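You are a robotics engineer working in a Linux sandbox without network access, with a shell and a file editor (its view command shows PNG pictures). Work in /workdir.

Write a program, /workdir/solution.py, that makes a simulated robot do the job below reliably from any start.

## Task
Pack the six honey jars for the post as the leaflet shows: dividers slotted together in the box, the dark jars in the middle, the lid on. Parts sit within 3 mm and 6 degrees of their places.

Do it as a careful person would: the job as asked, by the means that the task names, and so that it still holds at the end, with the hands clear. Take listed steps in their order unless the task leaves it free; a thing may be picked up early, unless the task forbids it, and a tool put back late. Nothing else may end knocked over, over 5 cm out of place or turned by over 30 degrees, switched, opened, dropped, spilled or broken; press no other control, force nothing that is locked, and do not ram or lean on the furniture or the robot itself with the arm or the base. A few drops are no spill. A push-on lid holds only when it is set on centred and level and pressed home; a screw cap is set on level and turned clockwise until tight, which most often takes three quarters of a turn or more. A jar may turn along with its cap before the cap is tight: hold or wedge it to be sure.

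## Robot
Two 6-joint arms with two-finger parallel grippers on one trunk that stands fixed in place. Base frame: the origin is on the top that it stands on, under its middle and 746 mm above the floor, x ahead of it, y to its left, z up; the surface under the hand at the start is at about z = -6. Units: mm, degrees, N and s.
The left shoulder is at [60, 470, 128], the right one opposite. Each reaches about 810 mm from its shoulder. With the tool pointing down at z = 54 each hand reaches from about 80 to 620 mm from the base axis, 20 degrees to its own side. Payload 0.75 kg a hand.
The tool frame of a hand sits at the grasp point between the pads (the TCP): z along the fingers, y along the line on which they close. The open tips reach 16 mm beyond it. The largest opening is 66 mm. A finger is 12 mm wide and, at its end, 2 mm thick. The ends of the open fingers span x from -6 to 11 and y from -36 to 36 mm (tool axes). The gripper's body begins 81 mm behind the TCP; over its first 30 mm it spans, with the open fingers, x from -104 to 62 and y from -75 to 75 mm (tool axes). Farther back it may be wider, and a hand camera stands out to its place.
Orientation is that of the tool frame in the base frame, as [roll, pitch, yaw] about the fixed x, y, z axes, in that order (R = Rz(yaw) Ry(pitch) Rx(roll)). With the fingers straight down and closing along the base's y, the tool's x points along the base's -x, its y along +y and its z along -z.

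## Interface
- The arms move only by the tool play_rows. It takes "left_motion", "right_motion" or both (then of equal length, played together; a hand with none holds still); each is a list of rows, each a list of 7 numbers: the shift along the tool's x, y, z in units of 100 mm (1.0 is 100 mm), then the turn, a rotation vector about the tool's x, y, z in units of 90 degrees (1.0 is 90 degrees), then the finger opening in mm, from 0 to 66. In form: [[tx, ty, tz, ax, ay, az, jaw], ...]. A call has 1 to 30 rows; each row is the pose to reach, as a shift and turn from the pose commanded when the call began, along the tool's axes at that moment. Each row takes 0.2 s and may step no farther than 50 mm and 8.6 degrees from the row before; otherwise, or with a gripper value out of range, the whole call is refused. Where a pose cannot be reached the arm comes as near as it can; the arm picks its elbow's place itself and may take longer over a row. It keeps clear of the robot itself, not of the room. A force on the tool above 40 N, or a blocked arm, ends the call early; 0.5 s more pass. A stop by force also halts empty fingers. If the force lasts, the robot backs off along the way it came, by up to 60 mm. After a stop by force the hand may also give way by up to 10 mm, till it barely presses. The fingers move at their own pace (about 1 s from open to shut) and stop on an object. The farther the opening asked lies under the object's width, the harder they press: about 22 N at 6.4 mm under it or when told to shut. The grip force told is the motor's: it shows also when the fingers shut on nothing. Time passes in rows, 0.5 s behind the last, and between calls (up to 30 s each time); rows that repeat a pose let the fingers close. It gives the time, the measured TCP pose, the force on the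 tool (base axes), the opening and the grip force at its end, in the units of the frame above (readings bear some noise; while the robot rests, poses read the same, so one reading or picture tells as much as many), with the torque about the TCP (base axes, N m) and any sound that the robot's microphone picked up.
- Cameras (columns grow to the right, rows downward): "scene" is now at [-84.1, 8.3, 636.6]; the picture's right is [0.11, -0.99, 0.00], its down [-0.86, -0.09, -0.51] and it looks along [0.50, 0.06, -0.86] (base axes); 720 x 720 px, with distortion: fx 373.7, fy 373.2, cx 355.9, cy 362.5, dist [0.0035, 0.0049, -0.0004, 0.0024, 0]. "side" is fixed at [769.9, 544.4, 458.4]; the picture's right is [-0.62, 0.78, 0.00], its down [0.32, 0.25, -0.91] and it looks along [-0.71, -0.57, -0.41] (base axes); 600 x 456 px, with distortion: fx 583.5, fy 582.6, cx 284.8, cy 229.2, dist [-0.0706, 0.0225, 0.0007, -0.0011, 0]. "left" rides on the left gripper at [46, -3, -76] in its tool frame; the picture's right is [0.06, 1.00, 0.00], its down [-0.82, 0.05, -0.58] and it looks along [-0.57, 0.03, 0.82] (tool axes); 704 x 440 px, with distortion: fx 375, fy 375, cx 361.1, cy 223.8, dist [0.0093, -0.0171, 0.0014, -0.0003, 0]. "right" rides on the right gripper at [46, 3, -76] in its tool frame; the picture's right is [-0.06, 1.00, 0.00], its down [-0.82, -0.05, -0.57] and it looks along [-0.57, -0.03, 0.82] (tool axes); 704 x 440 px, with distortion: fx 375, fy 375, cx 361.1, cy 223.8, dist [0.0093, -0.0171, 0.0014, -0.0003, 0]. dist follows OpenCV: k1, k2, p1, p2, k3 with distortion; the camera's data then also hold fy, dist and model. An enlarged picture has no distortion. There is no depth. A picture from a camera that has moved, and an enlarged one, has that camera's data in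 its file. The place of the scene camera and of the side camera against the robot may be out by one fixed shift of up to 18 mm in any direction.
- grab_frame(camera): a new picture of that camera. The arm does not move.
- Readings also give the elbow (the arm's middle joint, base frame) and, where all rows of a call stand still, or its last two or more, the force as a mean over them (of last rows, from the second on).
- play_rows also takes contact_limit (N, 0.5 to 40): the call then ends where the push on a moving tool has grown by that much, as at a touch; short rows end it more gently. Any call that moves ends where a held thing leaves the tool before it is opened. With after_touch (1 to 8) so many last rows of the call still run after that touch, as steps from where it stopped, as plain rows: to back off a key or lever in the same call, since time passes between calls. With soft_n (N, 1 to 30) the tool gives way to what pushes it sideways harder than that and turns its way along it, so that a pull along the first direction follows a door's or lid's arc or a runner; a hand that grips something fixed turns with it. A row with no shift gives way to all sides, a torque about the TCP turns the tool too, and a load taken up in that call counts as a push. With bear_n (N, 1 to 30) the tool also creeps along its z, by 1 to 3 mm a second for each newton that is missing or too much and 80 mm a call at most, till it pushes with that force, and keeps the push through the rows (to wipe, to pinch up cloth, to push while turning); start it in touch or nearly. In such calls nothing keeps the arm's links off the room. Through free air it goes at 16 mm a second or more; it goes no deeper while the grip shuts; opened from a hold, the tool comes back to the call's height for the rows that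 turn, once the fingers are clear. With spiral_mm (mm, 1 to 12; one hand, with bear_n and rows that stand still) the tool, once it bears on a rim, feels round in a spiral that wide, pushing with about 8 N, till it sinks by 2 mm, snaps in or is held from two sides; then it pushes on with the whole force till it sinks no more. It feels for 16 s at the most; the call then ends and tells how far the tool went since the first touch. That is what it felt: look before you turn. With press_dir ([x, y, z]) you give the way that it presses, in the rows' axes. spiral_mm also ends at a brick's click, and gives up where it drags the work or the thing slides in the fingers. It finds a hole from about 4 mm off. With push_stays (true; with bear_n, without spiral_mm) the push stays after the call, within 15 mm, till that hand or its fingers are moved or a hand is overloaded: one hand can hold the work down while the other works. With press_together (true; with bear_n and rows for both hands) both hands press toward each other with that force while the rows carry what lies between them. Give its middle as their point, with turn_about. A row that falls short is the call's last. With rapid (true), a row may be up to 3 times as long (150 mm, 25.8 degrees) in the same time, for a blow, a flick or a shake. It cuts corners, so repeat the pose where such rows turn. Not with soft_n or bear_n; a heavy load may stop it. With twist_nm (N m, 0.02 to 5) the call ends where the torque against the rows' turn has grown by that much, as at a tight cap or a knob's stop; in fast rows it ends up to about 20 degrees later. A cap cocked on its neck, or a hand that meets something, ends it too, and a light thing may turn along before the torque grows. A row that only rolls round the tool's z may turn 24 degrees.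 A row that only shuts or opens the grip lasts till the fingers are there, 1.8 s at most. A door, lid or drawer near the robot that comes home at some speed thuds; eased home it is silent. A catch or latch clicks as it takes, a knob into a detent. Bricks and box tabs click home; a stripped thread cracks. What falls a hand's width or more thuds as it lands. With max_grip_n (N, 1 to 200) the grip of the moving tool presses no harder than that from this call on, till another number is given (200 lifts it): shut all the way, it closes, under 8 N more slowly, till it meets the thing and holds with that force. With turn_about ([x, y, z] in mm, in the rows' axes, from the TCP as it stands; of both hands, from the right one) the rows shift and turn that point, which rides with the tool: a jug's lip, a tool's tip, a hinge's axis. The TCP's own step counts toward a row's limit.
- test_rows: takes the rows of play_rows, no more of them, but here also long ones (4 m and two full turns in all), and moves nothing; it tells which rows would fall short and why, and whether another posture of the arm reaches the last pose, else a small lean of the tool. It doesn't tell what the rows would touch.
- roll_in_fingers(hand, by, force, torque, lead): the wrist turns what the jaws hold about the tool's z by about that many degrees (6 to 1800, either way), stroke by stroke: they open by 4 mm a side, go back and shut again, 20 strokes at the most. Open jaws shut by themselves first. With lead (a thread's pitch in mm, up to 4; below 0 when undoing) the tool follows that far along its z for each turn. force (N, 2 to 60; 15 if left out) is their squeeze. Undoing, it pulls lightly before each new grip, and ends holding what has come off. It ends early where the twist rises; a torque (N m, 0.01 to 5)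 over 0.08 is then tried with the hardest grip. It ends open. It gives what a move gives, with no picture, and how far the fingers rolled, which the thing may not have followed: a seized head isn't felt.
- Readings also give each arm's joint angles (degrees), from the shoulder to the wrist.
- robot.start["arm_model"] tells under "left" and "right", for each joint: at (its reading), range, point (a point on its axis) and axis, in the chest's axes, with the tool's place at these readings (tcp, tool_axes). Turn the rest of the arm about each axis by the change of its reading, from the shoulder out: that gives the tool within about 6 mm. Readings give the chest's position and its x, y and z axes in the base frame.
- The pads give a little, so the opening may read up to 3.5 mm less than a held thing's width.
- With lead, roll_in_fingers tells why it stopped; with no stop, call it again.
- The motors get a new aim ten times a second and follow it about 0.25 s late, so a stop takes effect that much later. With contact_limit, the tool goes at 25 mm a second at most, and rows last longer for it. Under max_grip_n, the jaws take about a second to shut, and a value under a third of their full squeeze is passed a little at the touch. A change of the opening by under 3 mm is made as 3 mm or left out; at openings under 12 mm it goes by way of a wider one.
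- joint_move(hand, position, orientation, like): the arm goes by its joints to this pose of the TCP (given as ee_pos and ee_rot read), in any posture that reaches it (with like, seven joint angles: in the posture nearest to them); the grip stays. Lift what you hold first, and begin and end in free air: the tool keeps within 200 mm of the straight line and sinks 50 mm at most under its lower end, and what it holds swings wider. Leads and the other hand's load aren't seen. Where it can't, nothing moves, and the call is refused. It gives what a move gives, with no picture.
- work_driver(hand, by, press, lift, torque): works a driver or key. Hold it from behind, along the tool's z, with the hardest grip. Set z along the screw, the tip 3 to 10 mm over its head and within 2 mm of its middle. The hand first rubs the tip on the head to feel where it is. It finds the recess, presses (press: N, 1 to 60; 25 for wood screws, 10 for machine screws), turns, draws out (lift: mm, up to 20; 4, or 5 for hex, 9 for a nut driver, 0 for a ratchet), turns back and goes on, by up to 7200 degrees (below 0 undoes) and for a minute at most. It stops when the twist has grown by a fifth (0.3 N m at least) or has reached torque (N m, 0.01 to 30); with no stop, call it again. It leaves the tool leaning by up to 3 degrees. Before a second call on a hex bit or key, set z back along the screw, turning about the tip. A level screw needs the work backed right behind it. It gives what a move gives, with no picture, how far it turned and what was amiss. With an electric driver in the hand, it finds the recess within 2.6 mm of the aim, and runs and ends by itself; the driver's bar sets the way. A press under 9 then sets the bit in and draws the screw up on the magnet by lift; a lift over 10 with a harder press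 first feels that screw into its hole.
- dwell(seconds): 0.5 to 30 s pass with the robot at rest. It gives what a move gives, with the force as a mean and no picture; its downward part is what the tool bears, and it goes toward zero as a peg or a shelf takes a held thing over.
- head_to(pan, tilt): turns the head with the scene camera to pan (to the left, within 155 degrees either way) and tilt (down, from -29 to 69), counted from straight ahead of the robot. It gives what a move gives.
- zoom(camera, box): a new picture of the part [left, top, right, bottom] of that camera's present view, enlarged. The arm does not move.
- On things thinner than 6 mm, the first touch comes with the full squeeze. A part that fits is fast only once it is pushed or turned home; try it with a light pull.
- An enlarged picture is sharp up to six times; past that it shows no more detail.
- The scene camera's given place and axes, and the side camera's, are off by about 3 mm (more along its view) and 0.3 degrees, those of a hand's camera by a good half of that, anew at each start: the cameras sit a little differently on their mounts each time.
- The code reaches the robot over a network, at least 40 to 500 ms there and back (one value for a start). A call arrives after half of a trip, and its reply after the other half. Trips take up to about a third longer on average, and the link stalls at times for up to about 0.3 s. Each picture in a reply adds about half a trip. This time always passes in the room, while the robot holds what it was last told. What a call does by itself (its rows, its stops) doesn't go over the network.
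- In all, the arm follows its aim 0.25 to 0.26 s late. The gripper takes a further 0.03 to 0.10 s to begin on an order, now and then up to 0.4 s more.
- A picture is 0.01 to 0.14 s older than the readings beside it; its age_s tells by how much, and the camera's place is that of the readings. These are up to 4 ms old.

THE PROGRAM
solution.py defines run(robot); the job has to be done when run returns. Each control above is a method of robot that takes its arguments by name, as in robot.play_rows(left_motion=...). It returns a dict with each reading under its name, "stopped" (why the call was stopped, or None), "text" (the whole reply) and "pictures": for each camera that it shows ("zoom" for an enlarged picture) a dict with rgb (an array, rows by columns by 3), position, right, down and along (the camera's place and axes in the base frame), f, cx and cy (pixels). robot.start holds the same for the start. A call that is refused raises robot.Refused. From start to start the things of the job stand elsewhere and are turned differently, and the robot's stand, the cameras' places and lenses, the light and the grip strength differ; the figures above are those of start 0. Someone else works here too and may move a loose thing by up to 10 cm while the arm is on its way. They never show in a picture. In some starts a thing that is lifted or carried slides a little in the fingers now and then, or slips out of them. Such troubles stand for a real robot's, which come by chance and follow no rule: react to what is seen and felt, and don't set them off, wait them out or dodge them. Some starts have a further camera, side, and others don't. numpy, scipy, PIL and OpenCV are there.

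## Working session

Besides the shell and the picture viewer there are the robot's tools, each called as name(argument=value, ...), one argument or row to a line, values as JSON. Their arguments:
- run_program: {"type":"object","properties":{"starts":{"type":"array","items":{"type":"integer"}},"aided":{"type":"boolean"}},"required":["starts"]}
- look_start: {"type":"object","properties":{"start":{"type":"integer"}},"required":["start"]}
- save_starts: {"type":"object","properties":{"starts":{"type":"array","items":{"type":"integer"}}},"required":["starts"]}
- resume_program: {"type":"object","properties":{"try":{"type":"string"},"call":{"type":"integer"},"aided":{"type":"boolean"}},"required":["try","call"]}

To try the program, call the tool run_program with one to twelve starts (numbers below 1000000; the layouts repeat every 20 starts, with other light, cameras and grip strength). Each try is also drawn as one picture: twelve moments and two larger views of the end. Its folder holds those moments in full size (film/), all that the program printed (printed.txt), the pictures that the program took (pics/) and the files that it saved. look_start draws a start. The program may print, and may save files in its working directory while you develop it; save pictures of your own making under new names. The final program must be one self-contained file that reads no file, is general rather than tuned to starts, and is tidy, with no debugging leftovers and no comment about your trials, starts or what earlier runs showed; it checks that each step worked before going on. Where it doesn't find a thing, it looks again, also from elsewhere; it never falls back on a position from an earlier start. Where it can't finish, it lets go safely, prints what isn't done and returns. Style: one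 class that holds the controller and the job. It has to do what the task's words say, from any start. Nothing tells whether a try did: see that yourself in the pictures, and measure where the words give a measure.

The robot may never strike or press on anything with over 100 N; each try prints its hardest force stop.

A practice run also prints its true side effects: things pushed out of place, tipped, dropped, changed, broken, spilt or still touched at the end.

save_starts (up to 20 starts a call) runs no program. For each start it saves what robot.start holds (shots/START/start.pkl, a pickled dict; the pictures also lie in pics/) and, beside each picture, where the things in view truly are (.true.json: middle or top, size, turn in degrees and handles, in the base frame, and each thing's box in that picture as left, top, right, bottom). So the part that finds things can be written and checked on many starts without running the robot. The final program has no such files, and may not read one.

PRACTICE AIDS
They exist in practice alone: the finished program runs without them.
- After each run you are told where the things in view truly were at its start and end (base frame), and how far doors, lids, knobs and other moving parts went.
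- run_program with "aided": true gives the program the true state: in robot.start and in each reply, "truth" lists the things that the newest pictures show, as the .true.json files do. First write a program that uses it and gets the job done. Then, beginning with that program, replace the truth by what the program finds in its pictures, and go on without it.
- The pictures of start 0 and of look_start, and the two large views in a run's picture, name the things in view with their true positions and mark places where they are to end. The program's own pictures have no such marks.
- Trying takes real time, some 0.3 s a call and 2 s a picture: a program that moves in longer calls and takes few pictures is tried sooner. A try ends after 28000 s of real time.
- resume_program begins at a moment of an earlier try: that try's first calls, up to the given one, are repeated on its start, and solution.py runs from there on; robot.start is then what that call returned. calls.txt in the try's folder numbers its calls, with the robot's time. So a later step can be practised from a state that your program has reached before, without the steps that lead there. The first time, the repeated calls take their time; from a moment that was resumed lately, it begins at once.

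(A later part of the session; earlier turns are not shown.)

resume_program(
  try="024_start261",
  call=4,
)

```text
start 261: the program ran to its end; ended at 177 s after 702 calls; force stops 0; side effects: none; picture: runs/025_start261/film.png
truly, at the start (base frame, mm): honey gift box middle [264.0, -32.0, 14.0], turned 144.0 degrees; long card divider middle [270.0, 198.0, 20.0], turned -91.0 degrees; short card divider middle [170.0, 199.0, 20.0], turned -91.0 degrees; short card divider middle [220.0, 199.0, 20.0], turned -91.0 degrees; green box lid middle [358.0, 197.0, 41.0], turned -91.0 degrees; light honey jar middle [272.0, -209.0, 35.0], turned 96.0 degrees; light honey jar middle [212.0, -305.0, 35.0], turned -149.0 degrees; light honey jar middle [353.0, -201.0, 35.0], turned 96.0 degrees; light honey jar middle [280.0, -291.0, 35.0], turned 96.0 degrees; dark honey jar middle [194.0, -193.0, 35.0], turned 130.0 degrees; dark honey jar middle [372.0, -308.0, 35.0], turned -93.0 degrees; honey pack leaflet middle [549.0, -6.0, 127.0], turned -93.0 degrees; jar board middle [276.0, -250.0, -2.0], turned -84.0 degrees; divider board middle [275.0, 198.0, 4.0], turned -91.0 degrees; small orange t-shirt middle [499.0, -470.0, 26.0], its own corners (two of the hem, then the upper outer ends) [[578.0, -468.0, -5.0], [506.0, -474.0, -5.0], [454.0, -370.0, -5.0], [551.0, -549.0, -5.0]], the middle of its top edge [416.0, -444.0, -1.0], 20% lying open
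truly, at the end (base frame, mm): honey gift box middle [264.0, -32.0, 14.0], turned 144.0 degrees; long card divider middle [270.0, 198.0, 20.0], turned -91.0 degrees; short card divider middle [170.0, 199.0, 20.0], turned -91.0 degrees; short card divider middle [220.0, 199.0, 20.0], turned -91.0 degrees; green box lid middle [358.0, 197.0, 41.0], turned -91.0 degrees; light honey jar middle [272.0, -209.0, 35.0], turned 96.0 degrees; light honey jar middle [212.0, -305.0, 35.0], turned -149.0 degrees; light honey jar middle [353.0, -201.0, 35.0], turned 96.0 degrees; light honey jar middle [280.0, -291.0, 35.0], turned 96.0 degrees; dark honey jar middle [194.0, -193.0, 35.0], turned 130.0 degrees; dark honey jar middle [372.0, -308.0, 35.0], turned -93.0 degrees; jar board middle [276.0, -250.0, -2.0], turned -84.0 degrees; divider board middle [275.0, 198.0, 4.0], turned -91.0 degrees; small orange t-shirt middle [499.0, -470.0, 26.0], its own corners (two of the hem, then the upper outer ends) [[578.0, -468.0, -5.0], [506.0, -474.0, -5.0], [454.0, -370.0, -5.0], [551.0, -549.0, -5.0]], the middle of its top edge [416.0, -444.0, -1.0], 20% lying open
700 142.57088899612427
```

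```bash
cd /workdir; ls; wc -l src/*
```

```text
dev
pics
runs
shots
solution.py
src
start0
  217 src/00_head.py
  256 src/10_shapes.py
   15 src/20_class.py
  236 src/25_arm.py
  168 src/30_fit.py
  321 src/40_see.py
  350 src/50_job.py
 1563 total
```

```bash
cd /workdir; cat src/50_job.py
```

```text
    # ------------------------------------------------------------ looking with the hands

    def calibrate(self, hand):
        """First look with a hand: where its camera sits, and how far the arm is off."""
        arm, side, middle = self.arm[hand], SIDE[hand], self.pose["box"][:3, 3]
        for aside, height in ((130, 170), (90, 140), (170, 200)):
            if arm.calibrated:
                return
            spot = [max(middle[0], 170), middle[1] + side * aside, self.level + height]
            self.move(hand, fingers_down(spot, -side * 90), jaw=OPEN)
            picture = self.robot.grab_frame(camera=hand)["pictures"][hand]
            view = self.view_of(picture, hand, near=True)
            view.clear[:] = True
            self.remember("fingers", self.pose[hand], hand, fingers_shape(self.width(hand), arm.mount[:3, 3]))
            if self.fit([(view, ["fingers"])], {"fingers": [2, 2, 2, 0, 0, 0]})[hand, "fingers"][0] > 0.6:
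                arm.mount = inverse(self.pose["fingers"]) @ arm.mount
            self.forget("fingers")
            view, doubt, expected = self.view_of(picture, hand, near=True), self.hand_doubt(hand), self.pose[hand]
            quality = self.fit([(view, list(self.shape))], {hand: doubt}, tries=160)
            arm.calibrated = overall(quality.values()) > 0.6 and quality[hand, "box"][1] > 40
            if arm.calibrated:
                self.learn_error(hand, doubt)
            else:
                self.pose[hand] = expected
        if not arm.calibrated:
            raise RuntimeError(f"the {hand} hand's camera does not find the box")

    def look_at_part(self, hand, name):
        """Refines the poses of the hand and of the loose part under it."""
        view, doubt, before, kind = self.hand_view(hand), self.hand_doubt(hand), dict(self.pose), kind_of(name)
        lean = 0.3 if tilt_of(self.pose[name]) < 2 else 3
        for wider, least in ((1, 0.75), (4, 0.6 * 0.95 ** self.setbacks)):
            if kind in CARDS:
                loose = [wider, 0.7, 0.5, 0.7, 0.2, 0.4]
            else:
                loose = about(SHAPES[kind].middle, [*[1.5 * wider] * 3, lean, lean, 0.5 * wider * (kind == "lid")])
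                loose = self.along_sight(self.overview, self.pose[name], loose, 2 * lean)
            share, count = self.fit([(view, list(self.shape))], {hand: doubt, name: loose}, 24 * wider)[hand, name]
            if share > least and count >= 12:
                self.learn_error(hand, doubt)
                return
            self.pose.update(before)
        raise RuntimeError(f"the {TITLES[kind]} is no longer where it was seen")

    def look_at_load(self, hand, name, slide=1.5, twist=1.0):
        """Refines the poses of the box, the hand and the part in it, from both cameras.

        `slide` and `twist` tell how far the part may have sunk and turned between the pads.
        """
        self.check_grip(hand, name)
        names, self.closer = [n for n in self.shape if n == "box" or self.holder[n]], []
        sightings = [(self.hand_view(hand), names), (self.box_view(), names)]
        doubt, before = self.hand_doubt(hand), dict(self.pose)
        least = 0.75 if kind_of(name) != "lid" else 0.45 * (self.world(name)[2, 3] > self.level + BOX_H)
        for moved, wider, tries, strict in ((1, 1, 24, 1), (8, 2.5, 80, 0.9 ** self.setbacks)):
            free = {hand: doubt, name: self.play_in_grip(name, slide * wider, twist * wider),
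                    "box": [moved, moved, 0.1, 0.03, 0.03, 0.7 * moved],
                    **{n: HANDLING[kind_of(n)].play for n in self.held_by("box")}}
            quality = self.fit(sightings, free, tries)
            bare, filled, part = (overall([quality[camera, n] for camera in (hand, "scene") for n in group])
                                  for group in (["box"], ["box", *self.held_by("box")], [name]))
            box_there = max(bare, filled) >= least * strict
            if box_there and part > 0.6 * strict:
                self.learn_error(hand, doubt)
                return
            self.pose.update(before)
        raise RuntimeError(f"the {name} has shifted in the fingers" if box_there else "the box is not where it was")

    def play_in_grip(self, name, slide, twist):
        loose = [1.5, 0.8, slide, 0.8, twist, 0] if kind_of(name) in JARS else [1, 0.4, slide, 0.3, twist, 0.3]
        return about(apply(inverse(self.pose[name]), PAD), loose)

    # ------------------------------------------------------------ planning

    def strain(self, hand, tool, lift):
        """Cost of working at a tool pose and above it: grows with its lean, near the arm's limits and the trunk."""
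        lean = 180 - tilt_of(tool)
        joints = self.joints_for(hand, tool) if lean < 70 else None
        lifted = self.joints_for(hand, raised(tool, lift)) if joints is not None else None
        if lifted is None:
            return np.inf
        trunk = apply(inverse(tool), np.arange(20, 400, 20)[:, None] * Z)
        room = min(distance_to_block(trunk, *np.array(part)) for part in HAND_BLOCKS)
        roll = abs(joints[WRIST_ROLL])
        elbow = max(0, 65 - joints[ELBOW]) ** 2 / 25 + 2 * max(0, 34 - lifted[ELBOW]) + max(0, joints[ELBOW] - 135)
        wrist = roll / 100 + max(0, roll - 60) / 8 + max(0, 45 - joints[WRIST_BEND]) / 2
        return lean / 6 + elbow + wrist + max(0, 55 - room)

    def crowding(self, tool, opening, name):
        """Cost of the hand coming near the top or any thing but `name` at a tool pose."""
        finger = np.vstack([wires(FINGER_WEDGE, 16), FINGER_KNUCKLE]) + Y * opening / 2
        body = (wires(corners(np.array(low) - 10, np.array(high) + 10), 7) for low, high in HAND_BLOCKS)
        points = apply(tool, np.vstack([finger, finger * [1, -1, 1], *body]))
        heights = points[:, 2] - self.level
        room = heights.min()
        if room < 2:
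            return np.inf
        for other, model in self.shape.items():
            if other != name and np.linalg.norm((self.world(other) - tool)[:2, 3]) < 300:
                local = apply(inverse(self.world(other)), points)
                room = min([room, *(distance_to_block(local, *part) for part in model.blocks)])
        cells = np.clip((points[:, :2] - GROUND[:2]) / CELL, 0, np.array(self.clutter.shape) - 1).astype(int)
        return max(0, 7 - room) ** 2 + np.clip(np.max(self.clutter[tuple(cells.T)] - heights), 0, 60)

    def easiest(self, hand, name, pose, grip, openings, lift):
        """The cheapest way to hold a part at `pose`, among its symmetries and the fingers' `openings`."""
        best = SimpleNamespace(cost=np.inf)
        poses = [pose @ spin for spin in symmetries(name)]
        strains = [self.strain(hand, pose @ grip, lift) for pose in poses]
        for i, opening in itertools.product(np.argsort(strains), openings):
            cost = strains[i] + openings[0] - opening
            if cost < best.cost:
                cost += self.crowding(poses[i] @ grip, opening, name)
            if cost < best.cost:
                best = SimpleNamespace(cost=cost, pose=poses[i], opening=opening)
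        return best

    def free_spot(self, hand):
        """A bare place on the top, with space all round, between the trunk and this arm if possible."""
        grid = self.ground(CELL)
        away = np.linalg.norm((grid - self.arm[hand].points[0] * [1, 0.42, 0]) * [0.15, 0.5, 0], axis=2)
        worth = np.minimum(self.space, 60) - away
        return frame(grid[np.unravel_index(worth.argmax(), worth.shape)])

    def plan(self, name, place):
        """Chooses the hand, the grip and the goal for a part.

        A jar that has fallen over may first have to be stood up, or even to be laid, on a free spot.
        """
        how = HANDLING[kind_of(name)]
        goals = [(0, hand, how.grips, self.pose["box"] @ PLACES[place]) for hand in HANDS]
        if kind_of(name) in JARS and tilt_of(self.pose[name]) > 10:
            spots = {hand: self.free_spot(hand) for hand in HANDS}
            goals += [(50, hand, how.grips + SIDE_GRIPS, spots[hand]) for hand in HANDS]
            if all(np.linalg.norm((spot - self.pose[name])[:3, 3]) > 130 for spot in spots.values()):
                goals += [(95, hand, SIDE_GRIPS, spots[hand] @ ON_SIDE) for hand in HANDS]
        best = SimpleNamespace(cost=np.inf)
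        for detour, hand, choice, goal in goals:
            for grip in choice if detour < best.cost else ():
                take = self.easiest(hand, name, self.pose[name], grip.pose, grip.size + np.array(how.gaps), 70)
                cost = detour + grip.cost + take.cost
                if cost < best.cost:
                    put = self.easiest(hand, name, goal, grip.pose, [grip.size + LET_GO], how.clearance)
                    if cost + put.cost < best.cost:
                        best = SimpleNamespace(cost=cost + put.cost, hand=hand, grip=grip.pose, take=take, put=put,
                                               direct=not detour)
        if np.isinf(best.cost):
            raise RuntimeError(f"no hand reaches both the {place} and its place")
        self.log("plan", place, best.cost, best.take.cost, best.put.cost, best.hand, best.direct, best.take.opening, 180 - tilt_of(best.grip), best.grip[:3, 3], self.joints_for(best.hand, best.take.pose @ best.grip), self.joints_for(best.hand, best.put.pose @ best.grip))  # DEV
        return best

    # ------------------------------------------------------------ handling parts

    def holds(self, hand, name):
        least, most = HANDLING[kind_of(name)].widths
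        return least < self.width(hand) < most

    def check_grip(self, hand, name):
        if not self.holds(hand, name):
            raise RuntimeError(f"the {hand} hand does not hold the {name}")

    def pick(self, hand, name, grip, opening, place):
        """Takes a loose part; from then on it goes by the name of its place."""
        above = backed(self.pose[name] @ grip, 55)
        self.move(hand, raised(above, max(0, self.level + 125 - above[2, 3])), above, jaw=max(opening, 36))
        self.look_at_part(hand, name)
        self.move(hand, backed(self.pose[name] @ grip, 26), jaw=opening, pace=15)
        self.settle(hand, hand, backed(self.pose[name] @ grip, 26), [2, 1.2, 3, 1, 1, 1], rounds=4)
        self.look_at_part(hand, name)
        self.move(hand, self.pose[name] @ grip, pace=8)
        if not self.settle(hand, hand, self.pose[name] @ grip, [1.3, 0.6, 1.3, 0.7, 1, 0.7], rounds=6):
            raise RuntimeError(f"the fingers do not get round the {place}")
        self.set_jaw(hand, 0)
        self.remember(place, self.pose[name], hand)
        self.pose[place][1, 3] = 0
        self.forget(name)
        self.check_grip(hand, place)

    def tool_for(self, name, seat, height):
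        """The tool pose that holds a part `height` over `seat`, a pose in the box's frame."""
        return self.pose["box"] @ raised(seat, height) @ inverse(self.pose[name])

    def underside(self, name):
        """Height of a part's lowest point over the top."""
        return apply(self.world(name), corners(*self.shape[name].blocks[0]))[:, 2].min() - self.level

    def carry(self, hand, name, seat, height):
        """Lifts a part over everything and brings it to `height` over `seat`."""
        rise = max(20, (66 if kind_of(name) in CARDS else 88) - self.underside(name))
        start, end = raised(self.pose[hand], rise), self.tool_for(name, seat, height)
        self.move(hand, raised(self.pose[hand], 20), pace=8, free_air=False)
        self.check_grip(hand, name)
        way = [start, raised(end, max(0, start[2, 3] - end[2, 3]))]
        self.move(hand, *(pose for pose in way if self.joints_for(hand, pose) is not None), end, pace=25)

    def height_over(self, name, seat):
        """How far the highest corner of a part's underside is above its seat."""
        low, high = self.shape[name].blocks[0]
        self.log("miss", step_between(self.pose["box"] @ seat, self.world(name)), self.reading[f"{self.holder[name]}_wrist_force"])  # DEV
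        return apply(inverse(self.pose["box"] @ seat) @ self.world(name), corners(low, high)[::2])[:, 2].max()

    def insert(self, hand, name, seat):
        """Lines a held part up just over the rim, dips it in and takes it down to its seat."""
        kind, rim = kind_of(name), BOX_H - seat[2, 3]
        how = HANDLING[kind]
        self.carry(hand, name, seat, how.clearance)
        self.look_at_load(hand, name, slide=4, twist=1.5 + 2 * self.setbacks)
        if kind not in CARDS:
            self.settle(hand, name, self.pose["box"] @ raised(seat, how.clearance), [1.5, 1.5, 4, 1.5, 1.5, 2])
        for _ in range(6):
            self.move(hand, self.tool_for(name, seat, rim + 7), pace=8)
            self.look_at_load(hand, name)
            if not self.settle(hand, name, self.pose["box"] @ raised(seat, rim - 1), how.tolerance, hover=5):
                continue
            self.dip(hand, name, self.height_over(name, seat) - rim + 6)
            self.look_at_load(hand, name, twist=3)
            if self.height_over(name, seat) < rim - 2.5:
                break
        else:
            raise RuntimeError(f"the {name} does not go in")
        for push in (4, 10, 16):
            self.move(hand, self.tool_for(name, seat, 5), pace=5, free_air=False)
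            if kind not in CARDS:
                self.look_at_load(hand, name)
                self.settle(hand, name, self.pose["box"] @ seat, how.tolerance, hover=4, rounds=6)
            self.dip(hand, name, min(self.height_over(name, seat), 8) + push)
            self.look_at_load(hand, name, twist=3)
            if self.height_over(name, seat) < 1 + push / 4:
                self.release(hand, name)
                return
        raise RuntimeError(f"the {name} does not go down to its seat")

    def set_down(self, hand, name, seat):
        """Puts a held part on the top, at a pose in the box's frame."""
        self.carry(hand, name, seat, HANDLING[kind_of(name)].clearance)
        self.move(hand, self.tool_for(name, seat, 15), pace=15)
        self.settle(hand, name, self.pose["box"] @ raised(seat, 15), [3, 3, 3, 1.5, 1.5, 3], rounds=4)
        self.check_grip(hand, name)
        self.move(hand, self.tool_for(name, seat, -3), pace=4, free_air=False)
        self.release(hand, name)
        self.remember(self.new_name(kind_of(name)), self.world(name))
        self.forget(name)

    def release(self, hand, name):
        """Stops pressing, opens the fingers a little and draws them out upward."""
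        self.drive(hand, [self.arm[hand].joints], free_air=False)
        self.remember(name, self.world(name), "box")
        self.set_jaw(hand, self.width(hand) + LET_GO, rows=4)
        self.move(hand, raised(self.pose[hand], 28), pace=10, free_air=False)
        self.retreat(hand)

    def retreat(self, hand):
        """Lifts the hand over everything, drawing it towards its shoulder where it must."""
        pose = raised(self.pose[hand], max(0, self.level + 135 + 25 * len(self.held_by(hand)) - self.pose[hand][2, 3]))
        inward = unit((self.arm[hand].points[0] - pose[:3, 3]) * [1, 1, 0])
        for back in range(0, 100, 10):
            if self.joints_for(hand, frame(inward * back) @ pose) is not None:
                self.move(hand, frame(inward * back) @ pose)
                return

    def clear_hands(self):
        """Brings both hands aside, whatever they were doing; a part that is held stays held."""
        for hand in HANDS:
            self.forget(*(name for name in self.held_by(hand) if not self.holds(hand, name)))
            if not self.held_by(hand) and self.arm[hand].jaw == 0:
                self.set_jaw(hand, self.width(hand) + LET_GO)
            if "box" in self.pose and self.pose[hand][2, 3] < self.level + 130 + 20 * len(self.held_by(hand)):
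                self.retreat(hand)
            self.park(hand)

    # ------------------------------------------------------------ the job

    def fetch(self, place):
        """Picks up a part for a place: first one that lies on the box, last one that has fallen over."""
        def rank(name):
            x, y, _ = np.abs(apply(inverse(self.pose["box"]) @ self.pose[name], self.shape[name].middle))
            return x > BOX_L / 2 or y > BOX_W / 2, tilt_of(self.pose[name]) > 10

        names = sorted(self.seek(kind_of(place)), key=rank)
        name = names[self.setbacks // 3 % len(names)]
        plan = self.plan(name, place)
        while not self.arm[plan.hand].calibrated:
            self.clear_hands()
            self.calibrate(plan.hand)
            plan = self.plan(name, place)
        self.park(OTHER[plan.hand])
        self.pose[name] = plan.take.pose
        self.pick(plan.hand, name, plan.grip, plan.take.opening, place)
        return plan

    def pack(self, place):
        """Brings a part to its place, or a step nearer to it."""
        hand, direct = self.holder.get(place), True
        if hand in HANDS:
            put = self.easiest(hand, place, self.pose["box"] @ PLACES[place], inverse(self.pose[place]),
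                               [self.width(hand) + LET_GO], HANDLING[kind_of(place)].clearance)
            if np.isinf(put.cost):
                raise RuntimeError(f"the {hand} hand no longer reaches the box")
        else:
            plan = self.fetch(place)
            hand, put, direct = plan.hand, plan.put, plan.direct
        (self.insert if direct else self.set_down)(hand, place, inverse(self.pose["box"]) @ put.pose)

    def empty_hands(self):
        for hand in HANDS:
            for name in self.held_by(hand):
                pose = frame(Z * (self.world(name)[2, 3] - self.level - self.underside(name)), self.world(name)[:3, :3])
                self.set_down(hand, name, inverse(self.pose["box"]) @ self.free_spot(hand) @ pose)

    def unpacked(self):
        return [place for place in PLACES if self.holder.get(place) != "box"]

    def advance(self):
        """One round of the job: looks at how things stand and does the next step, if there is one."""
        self.clear_hands()
        self.survey()
        self.done = not self.unpacked()
        if not self.done:
            place = self.unpacked()[0]
            self.log("=====", place)  # DEV
            if all(name == place for hand in HANDS for name in self.held_by(hand)):
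                self.pack(place)
            else:
                self.empty_hands()

    def attempt(self, step):
        try:
            step()
            self.setbacks = 0
        except (RuntimeError, np.linalg.LinAlgError, self.robot.Refused) as trouble:
            print(f"Setback: {trouble}")
            self.setbacks += 1
            for arm in self.arm.values():
                arm.aim_known = False

    def run(self):
        for _ in range(40):
            self.attempt(self.advance)
            if self.done:
                print("The jars are packed and the lid is on.")
                return
            if self.setbacks == 7:
                break
        for step in (self.clear_hands, self.empty_hands, self.clear_hands):
            self.attempt(step)
        print("Not done:", ", ".join(self.unpacked()) or "the last check")


def run(robot):
    HoneyPacker(robot).run()
```

```bash
cd /workdir; cat src/00_head.py src/20_class.py src/25_arm.py
```

```text
"""Packs six honey jars into a gift box: dividers, dark jars, light jars, lid.

The arms are too soft to be trusted blind, so every part, and each hand, is located by
fitting the edges of its known shape to camera pictures. All poses live in the frame of
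the scene camera ("world"); a running estimate of each arm's error maps them to the
frame of the motor readings. Units: mm, degrees, N.
"""
import itertools
from types import SimpleNamespace

import cv2
import numpy as np
from scipy.linalg import block_diag
from scipy.ndimage import gaussian_filter1d
from scipy.spatial.transform import Rotation

X, Y, Z = np.eye(3)
HANDS = ("left", "right")
SIDE = {"left": 1, "right": -1}
OTHER = {"left": "right", "right": "left"}

# The parts. Each has its origin in the middle of its underside and its length along x.
BOX_L, BOX_W, BOX_H = 167.0, 115.0, 40.0
WALL, LINER, FLOOR, GROOVE, PITCH = 3.0, 4.0, 4.0, 4.2, 52.0
LONG_L, SHORT_L, CARD_T, CARD_H = 159.0, 107.0, 3.0, 36.0
LID_L, LID_W, LID_H, FIN_L, FIN_T, FIN_TOP = 177.0, 125.0, 49.0, 90.0, 6.0, 77.0
JAR_R, JAR_H, CAP_R, CAP_H = 23.0, 66.0, 19.2, 13.0
BOARD_L, BOARD_W, BOARD_T, RACK_PITCH = 200.0, 290.0, 8.0, 50.0

# The work area: its least and greatest x and y, the cell size of its maps, and from where a hand
# looks over it (ahead, aside, turned inward).
GROUND, CELL = (-100, -520, 660, 520), 5
LOOKOUTS = ((280, 330, 20), (280, 130, 40), (220, 220, 130))

# How the inner side of an edge differs from the outer, as weights on the log of R, G, B.
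WARMER = np.array([1.0, 0.0, -1.0]) / 0.3
GREENER = np.array([-1.0, 1.0, 0.0]) / 0.3
BRIGHTER = np.ones(3) / 3 / 0.18
DARKER = -BRIGHTER
UNLIKE = np.zeros(3)

# Colours of level faces against the grey top: mean and spread of log brightness, log R/B and log G/R.
COLOURS = {
    "card": ((-0.5, 0.82, -0.29), (0.6, 0.18, 0.08)),
    "wood": ((-0.3, 0.47, -0.18), (0.4, 0.11, 0.07)),
    "green": ((-0.9, -0.05, 0.37), (0.6, 0.2, 0.13)),
    "gold": ((0.0, 1.15, -0.2), (0.3, 0.28, 0.07)),
    "black": ((-0.85, -0.05, 0.0), (0.38, 0.16, 0.08)),
    "label": ((0.47, 0.1, -0.03), (0.3, 0.15, 0.08)),
    "amber": ((-0.05, 1.05, -0.35), (0.3, 0.35, 0.09)),
    "brown": ((-0.65, 0.32, -0.22), (0.35, 0.35, 0.16)),
    "grey": ((-0.15, 0.0, 0.0), (0.4, 0.12, 0.07)),
}
SHADE = np.array([-0.8, 0.25, -0.09])  # what an upright face adds to these

# The hand, in tool axes. A finger's y counts from its pad.
PAD = np.array([1.5, 0.0, 8.0])
FINGER_WEDGE = np.array([[7, 0, 17], [7, 2, 16], [-2, 0, 17], [16, 25, -32], [16, 6, -32], [-27, 7, -52],
                         [-2, 20, -55]], float)
FINGER_KNUCKLE = np.array([[23, 8, -43], [23, 27, -42], [20, 34, -44], [14, 36, -47], [1, 39, -57],
                           [3, 7, -57]], float)
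FINGER_OUTLINE = (((7.3, 3.0, 17.8), (14.7, 18.6, -18.5), X),
                  ((-2.1, 0.1, 16.7), (-23.2, 5.9, -41.9), -Y),
                  ((5.7, 0.1, 16.8), (-2.6, 0.1, 16.7), -Y))
HAND_BLOCKS = (((-32, -78, -112), (32, 78, -68)), ((-45, -40, -215), (35, 40, -100)),
               ((-112, -25, -160), (-30, 25, -85)), ((30, -14, -112), (64, 14, -76)))
JOINTS = [0, 1, 3, 4, 5, 6]
SHOULDER, ELBOW, WRIST_BEND, WRIST_ROLL = 1, 2, 4, 5
STRETCHED = 22.0  # the elbow and the wrist stay bent by more than this
OPEN, LET_GO = 66.0, 9.0  # the widest opening, and by how much the fingers open to let go
ROW_UNITS = np.array([100, 100, 100, 90, 90, 90])
SCATTER = np.array([0.35, 0.35, 0.35, 0.12, 0.12, 0.12])  # of the pose that the motors aim at
REMAINDER = np.array([0.8, 0.8, 0.8, 0.25, 0.25, 0.25])  # pose error that the arm model leaves


# ---------------------------------------------------------------- geometry

def turn(vector):
    """Rotation matrix of a rotation vector in degrees."""
    return cv2.Rodrigues(np.radians(np.array(vector, float)))[0]


def turn_vector(matrix):
    return Rotation.from_matrix(matrix).as_rotvec(degrees=True)


def frame(position=(0, 0, 0), rotation=None):
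    pose = np.eye(4)
    pose[:3, 3] = position
    if rotation is not None:
        pose[:3, :3] = rotation
    return pose


def upright(position, yaw=0.0):
    return frame(position, turn(Z * yaw))


def fingers_down(position, heading=0.0):
    """Tool pose with the fingers down and the hand camera looking along `heading`."""
    return frame(position, turn(Z * heading) @ np.diag([-1.0, 1.0, -1.0]))


def inverse(pose):
    return frame(-pose[:3, :3].T @ pose[:3, 3], pose[:3, :3].T)


def apply(pose, points):
    return np.asarray(points, float) @ pose[:3, :3].T + pose[:3, 3]


def raised(pose, height):
    return frame(Z * height) @ pose


def backed(tool, distance):
    return tool @ frame(-Z * distance)


def stepped(pose, step):
    """`pose` after a shift and turn (six numbers) along its own axes."""
    return pose @ frame(step[:3], turn(step[3:]))


def step_between(start, end):
    change = inverse(start) @ end
    return np.r_[change[:3, 3], turn_vector(change[:3, :3])]


def gap_between(start, end):
    """Shift and turn from one pose to another, along the axes they are given in."""
    return np.r_[end[:3, 3] - start[:3, 3], turn_vector(end[:3, :3] @ start[:3, :3].T)]


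def about(point, spread):
    """Uncertainty of a pose, as a matrix, whose turns go round `point` and not its origin."""
    matrix = np.eye(6)
    matrix[:3, 3:] = np.radians(np.cross(point, np.eye(3))).T
    return matrix * np.maximum(spread, 1e-4)


def yaw_of(pose):
    return np.degrees(np.arctan2(pose[1, 0], pose[0, 0]))


def tilt_of(pose):
    return np.degrees(np.arccos(np.clip(pose[2, 2], -1, 1)))


def wrapped(angle, period=360.0):
    return (angle + period / 2) % period - period / 2


def unit(vectors):
    return vectors / np.maximum(np.linalg.norm(vectors, axis=-1, keepdims=True), 1e-9)


def dot(a, b):
    return np.sum(a * b, axis=-1)


def resemblance(traits, colour):
    """How well (0 to 1) the traits of a level face agree with a colour."""
    mean, spread = COLOURS[colour]
    return 1 / (1 + (np.sum(((traits - mean) / spread) ** 2, -1) / 3.5) ** 3)


def commonest(colours, least):
    """The colour whose hue is the most frequent among those that are brighter than `least`."""
    logs = np.log(colours + 1)
    hues = logs[:, ::2] - logs[:, 1:2]
    trials = hues[::len(hues) // 200]
    alike = (np.linalg.norm(hues - trials[:, None], axis=2) < 0.06) & (colours.mean(1) >= least)
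    return np.median(colours[alike[alike.sum(1).argmax()]], 0)


def overall(qualities):
    """Share of matched edge samples among the things that were found at all."""
    found = [(share, count) for share, count in qualities if count]
    return sum(count for _, count in found) / max(1, sum(count / share for share, count in found))


def opened(mask, size):
    return cv2.morphologyEx(np.uint8(mask), cv2.MORPH_OPEN, np.ones((size, size)))


def depth_in(mask):
    """For each cell, how many cells it lies from the nearest one outside `mask`."""
    return np.minimum(cv2.distanceTransform(np.uint8(mask), cv2.DIST_L2, 3), max(mask.shape))


def corners(low, high):
    return np.array([[x, y, z] for x in (low[0], high[0]) for y in (low[1], high[1])
                     for z in (low[2], high[2])], float)


def wires(vertices, count):
    """Points along the lines between all pairs of `vertices`."""
    a, b = np.triu_indices(len(vertices), 1)
    return np.linspace(vertices[a], vertices[b], count).reshape(-1, 3)


def distance_to_block(points, low, high):
    """Distance of the nearest point from an axis-aligned block; below zero inside it."""
    beyond = np.maximum(low - points, points - high)
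    return np.min(np.linalg.norm(np.maximum(beyond, 0), axis=1) + np.minimum(beyond.max(1), 0))


def hits_block(origin, ends, low, high):
    """Which of the segments from `origin` to `ends` pass through an axis-aligned block."""
    way = ends - origin
    way = np.where(np.abs(way) < 1e-9, 1e-9, way)
    a, b = (low - origin) / way, (high - origin) / way
    enter, leave = np.minimum(a, b).max(1), np.maximum(a, b).min(1)
    return (enter < leave) & (enter < 1) & (leave > 0)


class HoneyPacker:
    """The controller and the job. A step that goes wrong raises RuntimeError and is tried anew."""

    def __init__(self, robot):
        self.robot = robot
        self.reading = robot.start
        self.random = np.random.default_rng(0)
        self.pose, self.shape, self.holder, self.covariance = {}, {}, {}, {}
        self.white = {}
        self.overview, self.closer = None, []
        self.level, self.space, self.clutter = 0.0, None, None
        self.setbacks, self.done = 0, False
        self.arm = {hand: self.new_arm(hand) for hand in HANDS}
        self.take_reading(robot.start)

    # ------------------------------------------------------------ arm model

    def new_arm(self, hand):
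        """An arm's state. Its error has four parts of six numbers: joint offsets, sag per
        lever, the shift and turn of the world against the base, and a local remainder."""
        model = self.robot.start["arm_model"][hand]
        chest = np.array(self.robot.start["chest position"])
        spread = np.r_[1, 1, 1, 3, 3, 3, 0, 0.6, 0.5, 1, 0.7, 0, 11, 11, 7, 0.3, 0.3, 0.3, REMAINDER]
        return SimpleNamespace(
            zero=np.array(model["at"])[JOINTS], limits=np.array(model["range"])[JOINTS],
            points=np.array(model["point"])[JOINTS] + chest, axes=unit(np.array(model["axis"])[JOINTS]),
            tool=frame(model["tcp"] + chest, Rotation.from_matrix(np.transpose(model["tool_axes"])).as_matrix()),
            error=np.zeros(24), covariance=np.diag(spread ** 2.0), calibrated=False, mount=None,
            aim=self.read_pose(hand), aim_known=False, jaw=OPEN, joints=None, lag=np.zeros(6))

    def read_pose(self, hand):
        rotation = Rotation.from_euler("xyz", self.reading[f"{hand}_ee_rot"], degrees=True)
        return frame(self.reading[f"{hand}_ee_pos"], rotation.as_matrix())

    def width(self, hand):
        return self.reading[f"{hand}_gripper_width"]

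    def forward(self, hand, joints):
        """Tool pose, its Jacobian (per degree) and the joints' places for a perfect arm."""
        arm, pose = self.arm[hand], np.eye(4)
        axes, points = np.zeros((2, 6, 3))
        for i, (axis, point, angle) in enumerate(zip(arm.axes, arm.points, joints - arm.zero)):
            axes[i], points[i] = pose[:3, :3] @ axis, apply(pose, point)
            rotation = turn(axis * angle)
            pose = pose @ frame(point - rotation @ point, rotation)
        pose = pose @ arm.tool
        return pose, np.vstack([np.radians(np.cross(axes, pose[:3, 3] - points)).T, axes.T]), points

    def true_pose(self, hand, joints):
        """World pose of the tool at these joint readings, and its Jacobian."""
        offset, sag, shift, remainder = self.arm[hand].error.reshape(4, 6)
        lever = self.forward(hand, joints)[1][2] / 10
        pose, jacobian, _ = self.forward(hand, joints + offset + sag * lever)
        pose = frame(shift[:3], turn(shift[3:])) @ pose
        return frame(pose[:3, 3] + remainder[:3], turn(remainder[3:]) @ pose[:3, :3]), jacobian

    def solve(self, hand, target, joints, model):
        """Joint angles near `joints` at which `model` gives the pose `target`, or None."""
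        joints = np.array(joints, float)
        for _ in range(25):
            pose, jacobian = model(hand, joints)[:2]
            gap = gap_between(pose, target)
            if np.abs(gap).max() < 0.005:
                return joints
            step = np.linalg.solve(jacobian.T @ jacobian + 1e-4 * np.eye(6), jacobian.T @ gap)
            joints += step * min(1, 25 / np.abs(step).max())
            joints[ELBOW] = max(joints[ELBOW], 3)
        return None

    def joints_for(self, hand, target):
        """Joint readings that bring the tool to a world pose, or None if it is out of reach."""
        arm = self.arm[hand]
        out = target[:3, 3] - 200 * target[:3, 2] - arm.points[0]
        if np.linalg.norm(out) > 630:
            return None
        azimuth = np.degrees(np.arctan2(out[1], out[0]))
        roll = wrapped(np.degrees(np.arctan2(-target[0, 1], target[1, 1])) - azimuth)
        joints = self.solve(hand, target, [-SIDE[hand] * azimuth, 5, 95, 0, 75, SIDE[hand] * roll], self.true_pose)
        if joints is None:
            return None
        joints[WRIST_ROLL] = wrapped(joints[WRIST_ROLL])
        inside = np.all((joints > arm.limits[:, 0] + 4) & (joints < arm.limits[:, 1] - 4))
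        return joints if inside and min(joints[ELBOW], joints[WRIST_BEND]) > STRETCHED else None

    def take_reading(self, reply):
        self.reading = reply
        for hand, arm in self.arm.items():
            joints = np.array(reply[f"{hand}_joint angles"])[JOINTS]
            pose, jacobian, _ = self.forward(hand, joints)
            gap = gap_between(pose, self.read_pose(hand))
            arm.joints = joints + np.linalg.solve(jacobian.T @ jacobian + np.eye(6), jacobian.T @ gap)
            if hand in self.pose:
                travel = gap_between(self.pose[hand], self.true_pose(hand, arm.joints)[0])
                fade = np.r_[np.ones(18), np.full(6, np.exp(-np.linalg.norm(travel * [1, 1, 1, 3, 3, 3]) / 200))]
                arm.error = arm.error * fade
                arm.covariance = arm.covariance * np.outer(fade, fade)
                arm.covariance[18:, 18:] += np.diag((1 - fade[18:] ** 2) * REMAINDER ** 2)
            self.pose[hand] = self.true_pose(hand, arm.joints)[0]

    def error_effect(self, hand):
        """How the tool's pose, along its own axes, depends on the arm's error."""
        pose, jacobian = self.true_pose(hand, self.arm[hand].joints)
        shift = np.eye(6)
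        shift[:3, 3:] = np.radians(np.cross(np.eye(3), pose[:3, 3])).T
        effect = np.hstack([jacobian, jacobian * jacobian[2] / 10, shift, np.eye(6)])
        return np.kron(np.eye(2), pose[:3, :3].T) @ effect

    def hand_doubt(self, hand):
        effect = self.error_effect(hand)
        return np.sqrt(np.diag(effect @ self.arm[hand].covariance @ effect.T) + REMAINDER ** 2)

    def learn_error(self, hand, doubt):
        """Kalman update of the arm's error from the hand pose just fitted with prior `doubt`."""
        arm, effect = self.arm[hand], self.error_effect(hand)
        surprise = step_between(self.true_pose(hand, arm.joints)[0], self.pose[hand])
        sharpness = np.linalg.inv(self.covariance[hand])
        information = sharpness - np.diag(doubt ** -2.0)
        soften = np.linalg.inv(np.eye(6) + information * (REMAINDER / 8) ** 2)
        information, evidence = soften @ information, soften @ sharpness @ surprise
        shared = arm.covariance @ effect.T
        gain = shared @ np.linalg.inv(np.eye(6) + information @ effect @ shared)
        arm.error = arm.error + gain @ evidence
        covariance = arm.covariance - gain @ information @ shared.T
        arm.covariance = (covariance + covariance.T) / 2
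        self.pose[hand] = self.true_pose(hand, arm.joints)[0]

    # ------------------------------------------------------------ motion

    def play(self, hand, aims, jaw=None):
        """Sends aims (poses in the frame of the readings) as rows."""
        arm = self.arm[hand]
        arm.jaw = arm.jaw if jaw is None else float(np.clip(jaw, 0, OPEN))
        path = [arm.aim]
        for aim in aims:
            start, step = path[-1], step_between(path[-1], aim)
            count = int(max(np.linalg.norm(step[:3]) / 48, np.linalg.norm(step[3:]) / 8)) + 1
            path += [stepped(start, step * (i + 1) / count) for i in range(count)]
        for first in range(1, len(path), 18):
            part = path[first:first + 18]
            rows = [[*(step_between(arm.aim, aim) / ROW_UNITS).tolist(), arm.jaw] for aim in part]
            self.take_reading(self.robot.play_rows(**{f"{hand}_motion": rows}))
            arm.aim = part[-1]
            if self.reading["stopped"]:
                for each in HANDS:
                    self.arm[each].aim, self.arm[each].aim_known = self.read_pose(each), False
                raise RuntimeError(self.reading["stopped"])

    def lead(self, hand, joints, way):
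        """How far the joints' aims must lie off to bear the arm's weight and to move it `way`.

        A joint whose `way` is zero is aimed at the middle of its friction, so that it stays put.
        """
        points = self.forward(hand, joints)[2]
        reach = np.linalg.norm((points[WRIST_BEND] - points[SHOULDER])[:2])
        sag = np.array([0, 0.2 - reach / 300, -0.3, 0, -0.05, 0])
        friction = np.array([0.13, 0.3 + reach / 600, 0.38, 0.17, 0.24, 0.15])
        return sag + self.arm[hand].lag + way * friction

    def drive(self, hand, path, jaw=None, free_air=True):
        """Takes the joints along `path`. In free air, what they fall short is noted for the next move."""
        arm = self.arm[hand]
        before, way, aims = arm.joints, np.zeros(6), []
        for joints in path:
            moving = np.abs(joints - before) > 0.02
            way, before = np.where(moving, np.sign(joints - before), way), np.where(moving, joints, before)
            aims.append(self.forward(hand, joints + self.lead(hand, joints, way))[0])
        self.play(hand, aims, jaw)
        self.log("joints", way, path[-1] - arm.joints, arm.lag, arm.joints[ELBOW])  # DEV
        if free_air:
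            short = np.clip(path[-1] - arm.joints, -0.4, 0.4) * (way != 0)
            arm.lag = np.clip(0.95 * arm.lag + 0.25 * short, -0.5, 0.5)

    def move(self, hand, *targets, jaw=None, pace=35.0, free_air=True):
        """Takes the tool in straight lines through world poses, at `pace` mm a row."""
        path, start = [self.arm[hand].joints], self.pose[hand]
        for target in targets:
            goal = self.joints_for(hand, target)
            if goal is None:
                raise RuntimeError(f"the {hand} hand cannot reach {np.round(target[:3, 3])}")
            first, shift = path[-1], target[:3, 3] - start[:3, 3]
            count = int(max(np.linalg.norm(shift), 4 * np.abs(goal - first).max()) / pace) + 1
            shares = np.arange(1, count + 1) / count
            if target is targets[-1]:
                shares = np.r_[shares[:-1], 1 - 0.4 / count, 1 - 0.1 / count, 1, 1]
            for t in shares:
                rotation = self.true_pose(hand, first + t * (goal - first))[0][:3, :3]
                path.append(self.solve(hand, frame(start[:3, 3] + t * shift, rotation), path[-1], self.true_pose))
                if path[-1] is None:
                    raise RuntimeError(f"the {hand} hand finds no way to {np.round(target[:3, 3])}")
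            start = target
        self.drive(hand, path[1:], jaw, free_air)

    def joint_effect(self, hand, name):
        """Shift and turn of the tool or of a held thing, in world axes, per degree of each joint."""
        jacobian = self.true_pose(hand, self.arm[hand].joints)[1]
        lever = self.world(name)[:3, 3] - self.pose[hand][:3, 3]
        jacobian[:3] += np.radians(np.cross(jacobian[3:].T, lever)).T
        return jacobian

    def settle(self, hand, name, target, tolerance, hover=0.0, rounds=15):
        """Creeps till the tool, or the held thing `name`, is within `tolerance` of a pose.

        With `hover` it ends that much higher, where a `dip` will take it through the pose.
        Returns whether it came at least near to that.
        """
        arm, tolerance = self.arm[hand], np.array(tolerance, float)
        local = np.kron(np.eye(2), target[:3, :3].T) / tolerance[:, None]
        for done in range(rounds + 1):
            jacobian = self.joint_effect(hand, name)
            swing = jacobian[:, SHOULDER] / jacobian[2, SHOULDER]
            weigh = local @ (np.eye(6) - (hover > 0) * np.outer(swing - np.eye(6)[2], np.eye(6)[2]))
            miss, effect = weigh @ (gap_between(self.world(name), target) + hover * swing), weigh @ jacobian
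            self.log("settle", miss * tolerance)  # DEV
            if np.abs(miss).max() < 1 + 0.04 * done or done == rounds:
                break
            # Each joint that moves adds its own scatter, so only those that pay are used.
            scatter = np.linalg.inv(self.joint_effect(hand, hand)) * SCATTER
            options = []
            for choice in range(1, 64):
                part = effect * ((choice >> np.arange(6)) & 1)
                step = np.linalg.solve(part.T @ part + 0.05 * np.eye(6), part.T @ miss)
                cost = np.sum((miss - part @ step) ** 2) + 0.5 * np.sum(part ** 2 @ scatter ** 2)
                options.append((cost + 0.05 * step @ step, choice, step))
            self.drive(hand, [arm.joints + min(options)[2]] * 2)
        return np.abs(miss).max() < 3.5

    def dip(self, hand, name, depth):
        """Goes down by the shoulder alone, which keeps the alignment of all other joints."""
        step = -depth / self.joint_effect(hand, name)[2, SHOULDER]
        self.drive(hand, [self.arm[hand].joints + np.eye(6)[SHOULDER] * step * t for t in (0.5, 1, 1)], free_air=False)

    def fix_aim(self, hand):
        """Rows count from the last aim; a move by the joints, in free air, makes sure of it."""
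        arm = self.arm[hand]
        if not arm.aim_known:
            angles = Rotation.from_matrix(arm.aim[:3, :3]).as_euler("xyz", degrees=True)
            self.take_reading(self.robot.joint_move(hand=hand, position=arm.aim[:3, 3].tolist(),
                                                    orientation=angles.tolist(),
                                                    like=list(self.reading[f"{hand}_joint angles"])))
            arm.aim_known, arm.lag = True, np.zeros(6)

    def set_jaw(self, hand, opening, rows=5):
        self.play(hand, [self.arm[hand].aim] * rows, opening)

    def park(self, hand):
        """Takes a hand up and aside, out of the scene camera's view of the work."""
        home = fingers_down([250, SIDE[hand] * 400, 210], -SIDE[hand] * 50)
        if np.linalg.norm(home[:3, 3] - self.pose[hand][:3, 3]) > 50:
            self.move(hand, home, pace=45)
        self.fix_aim(hand)
```

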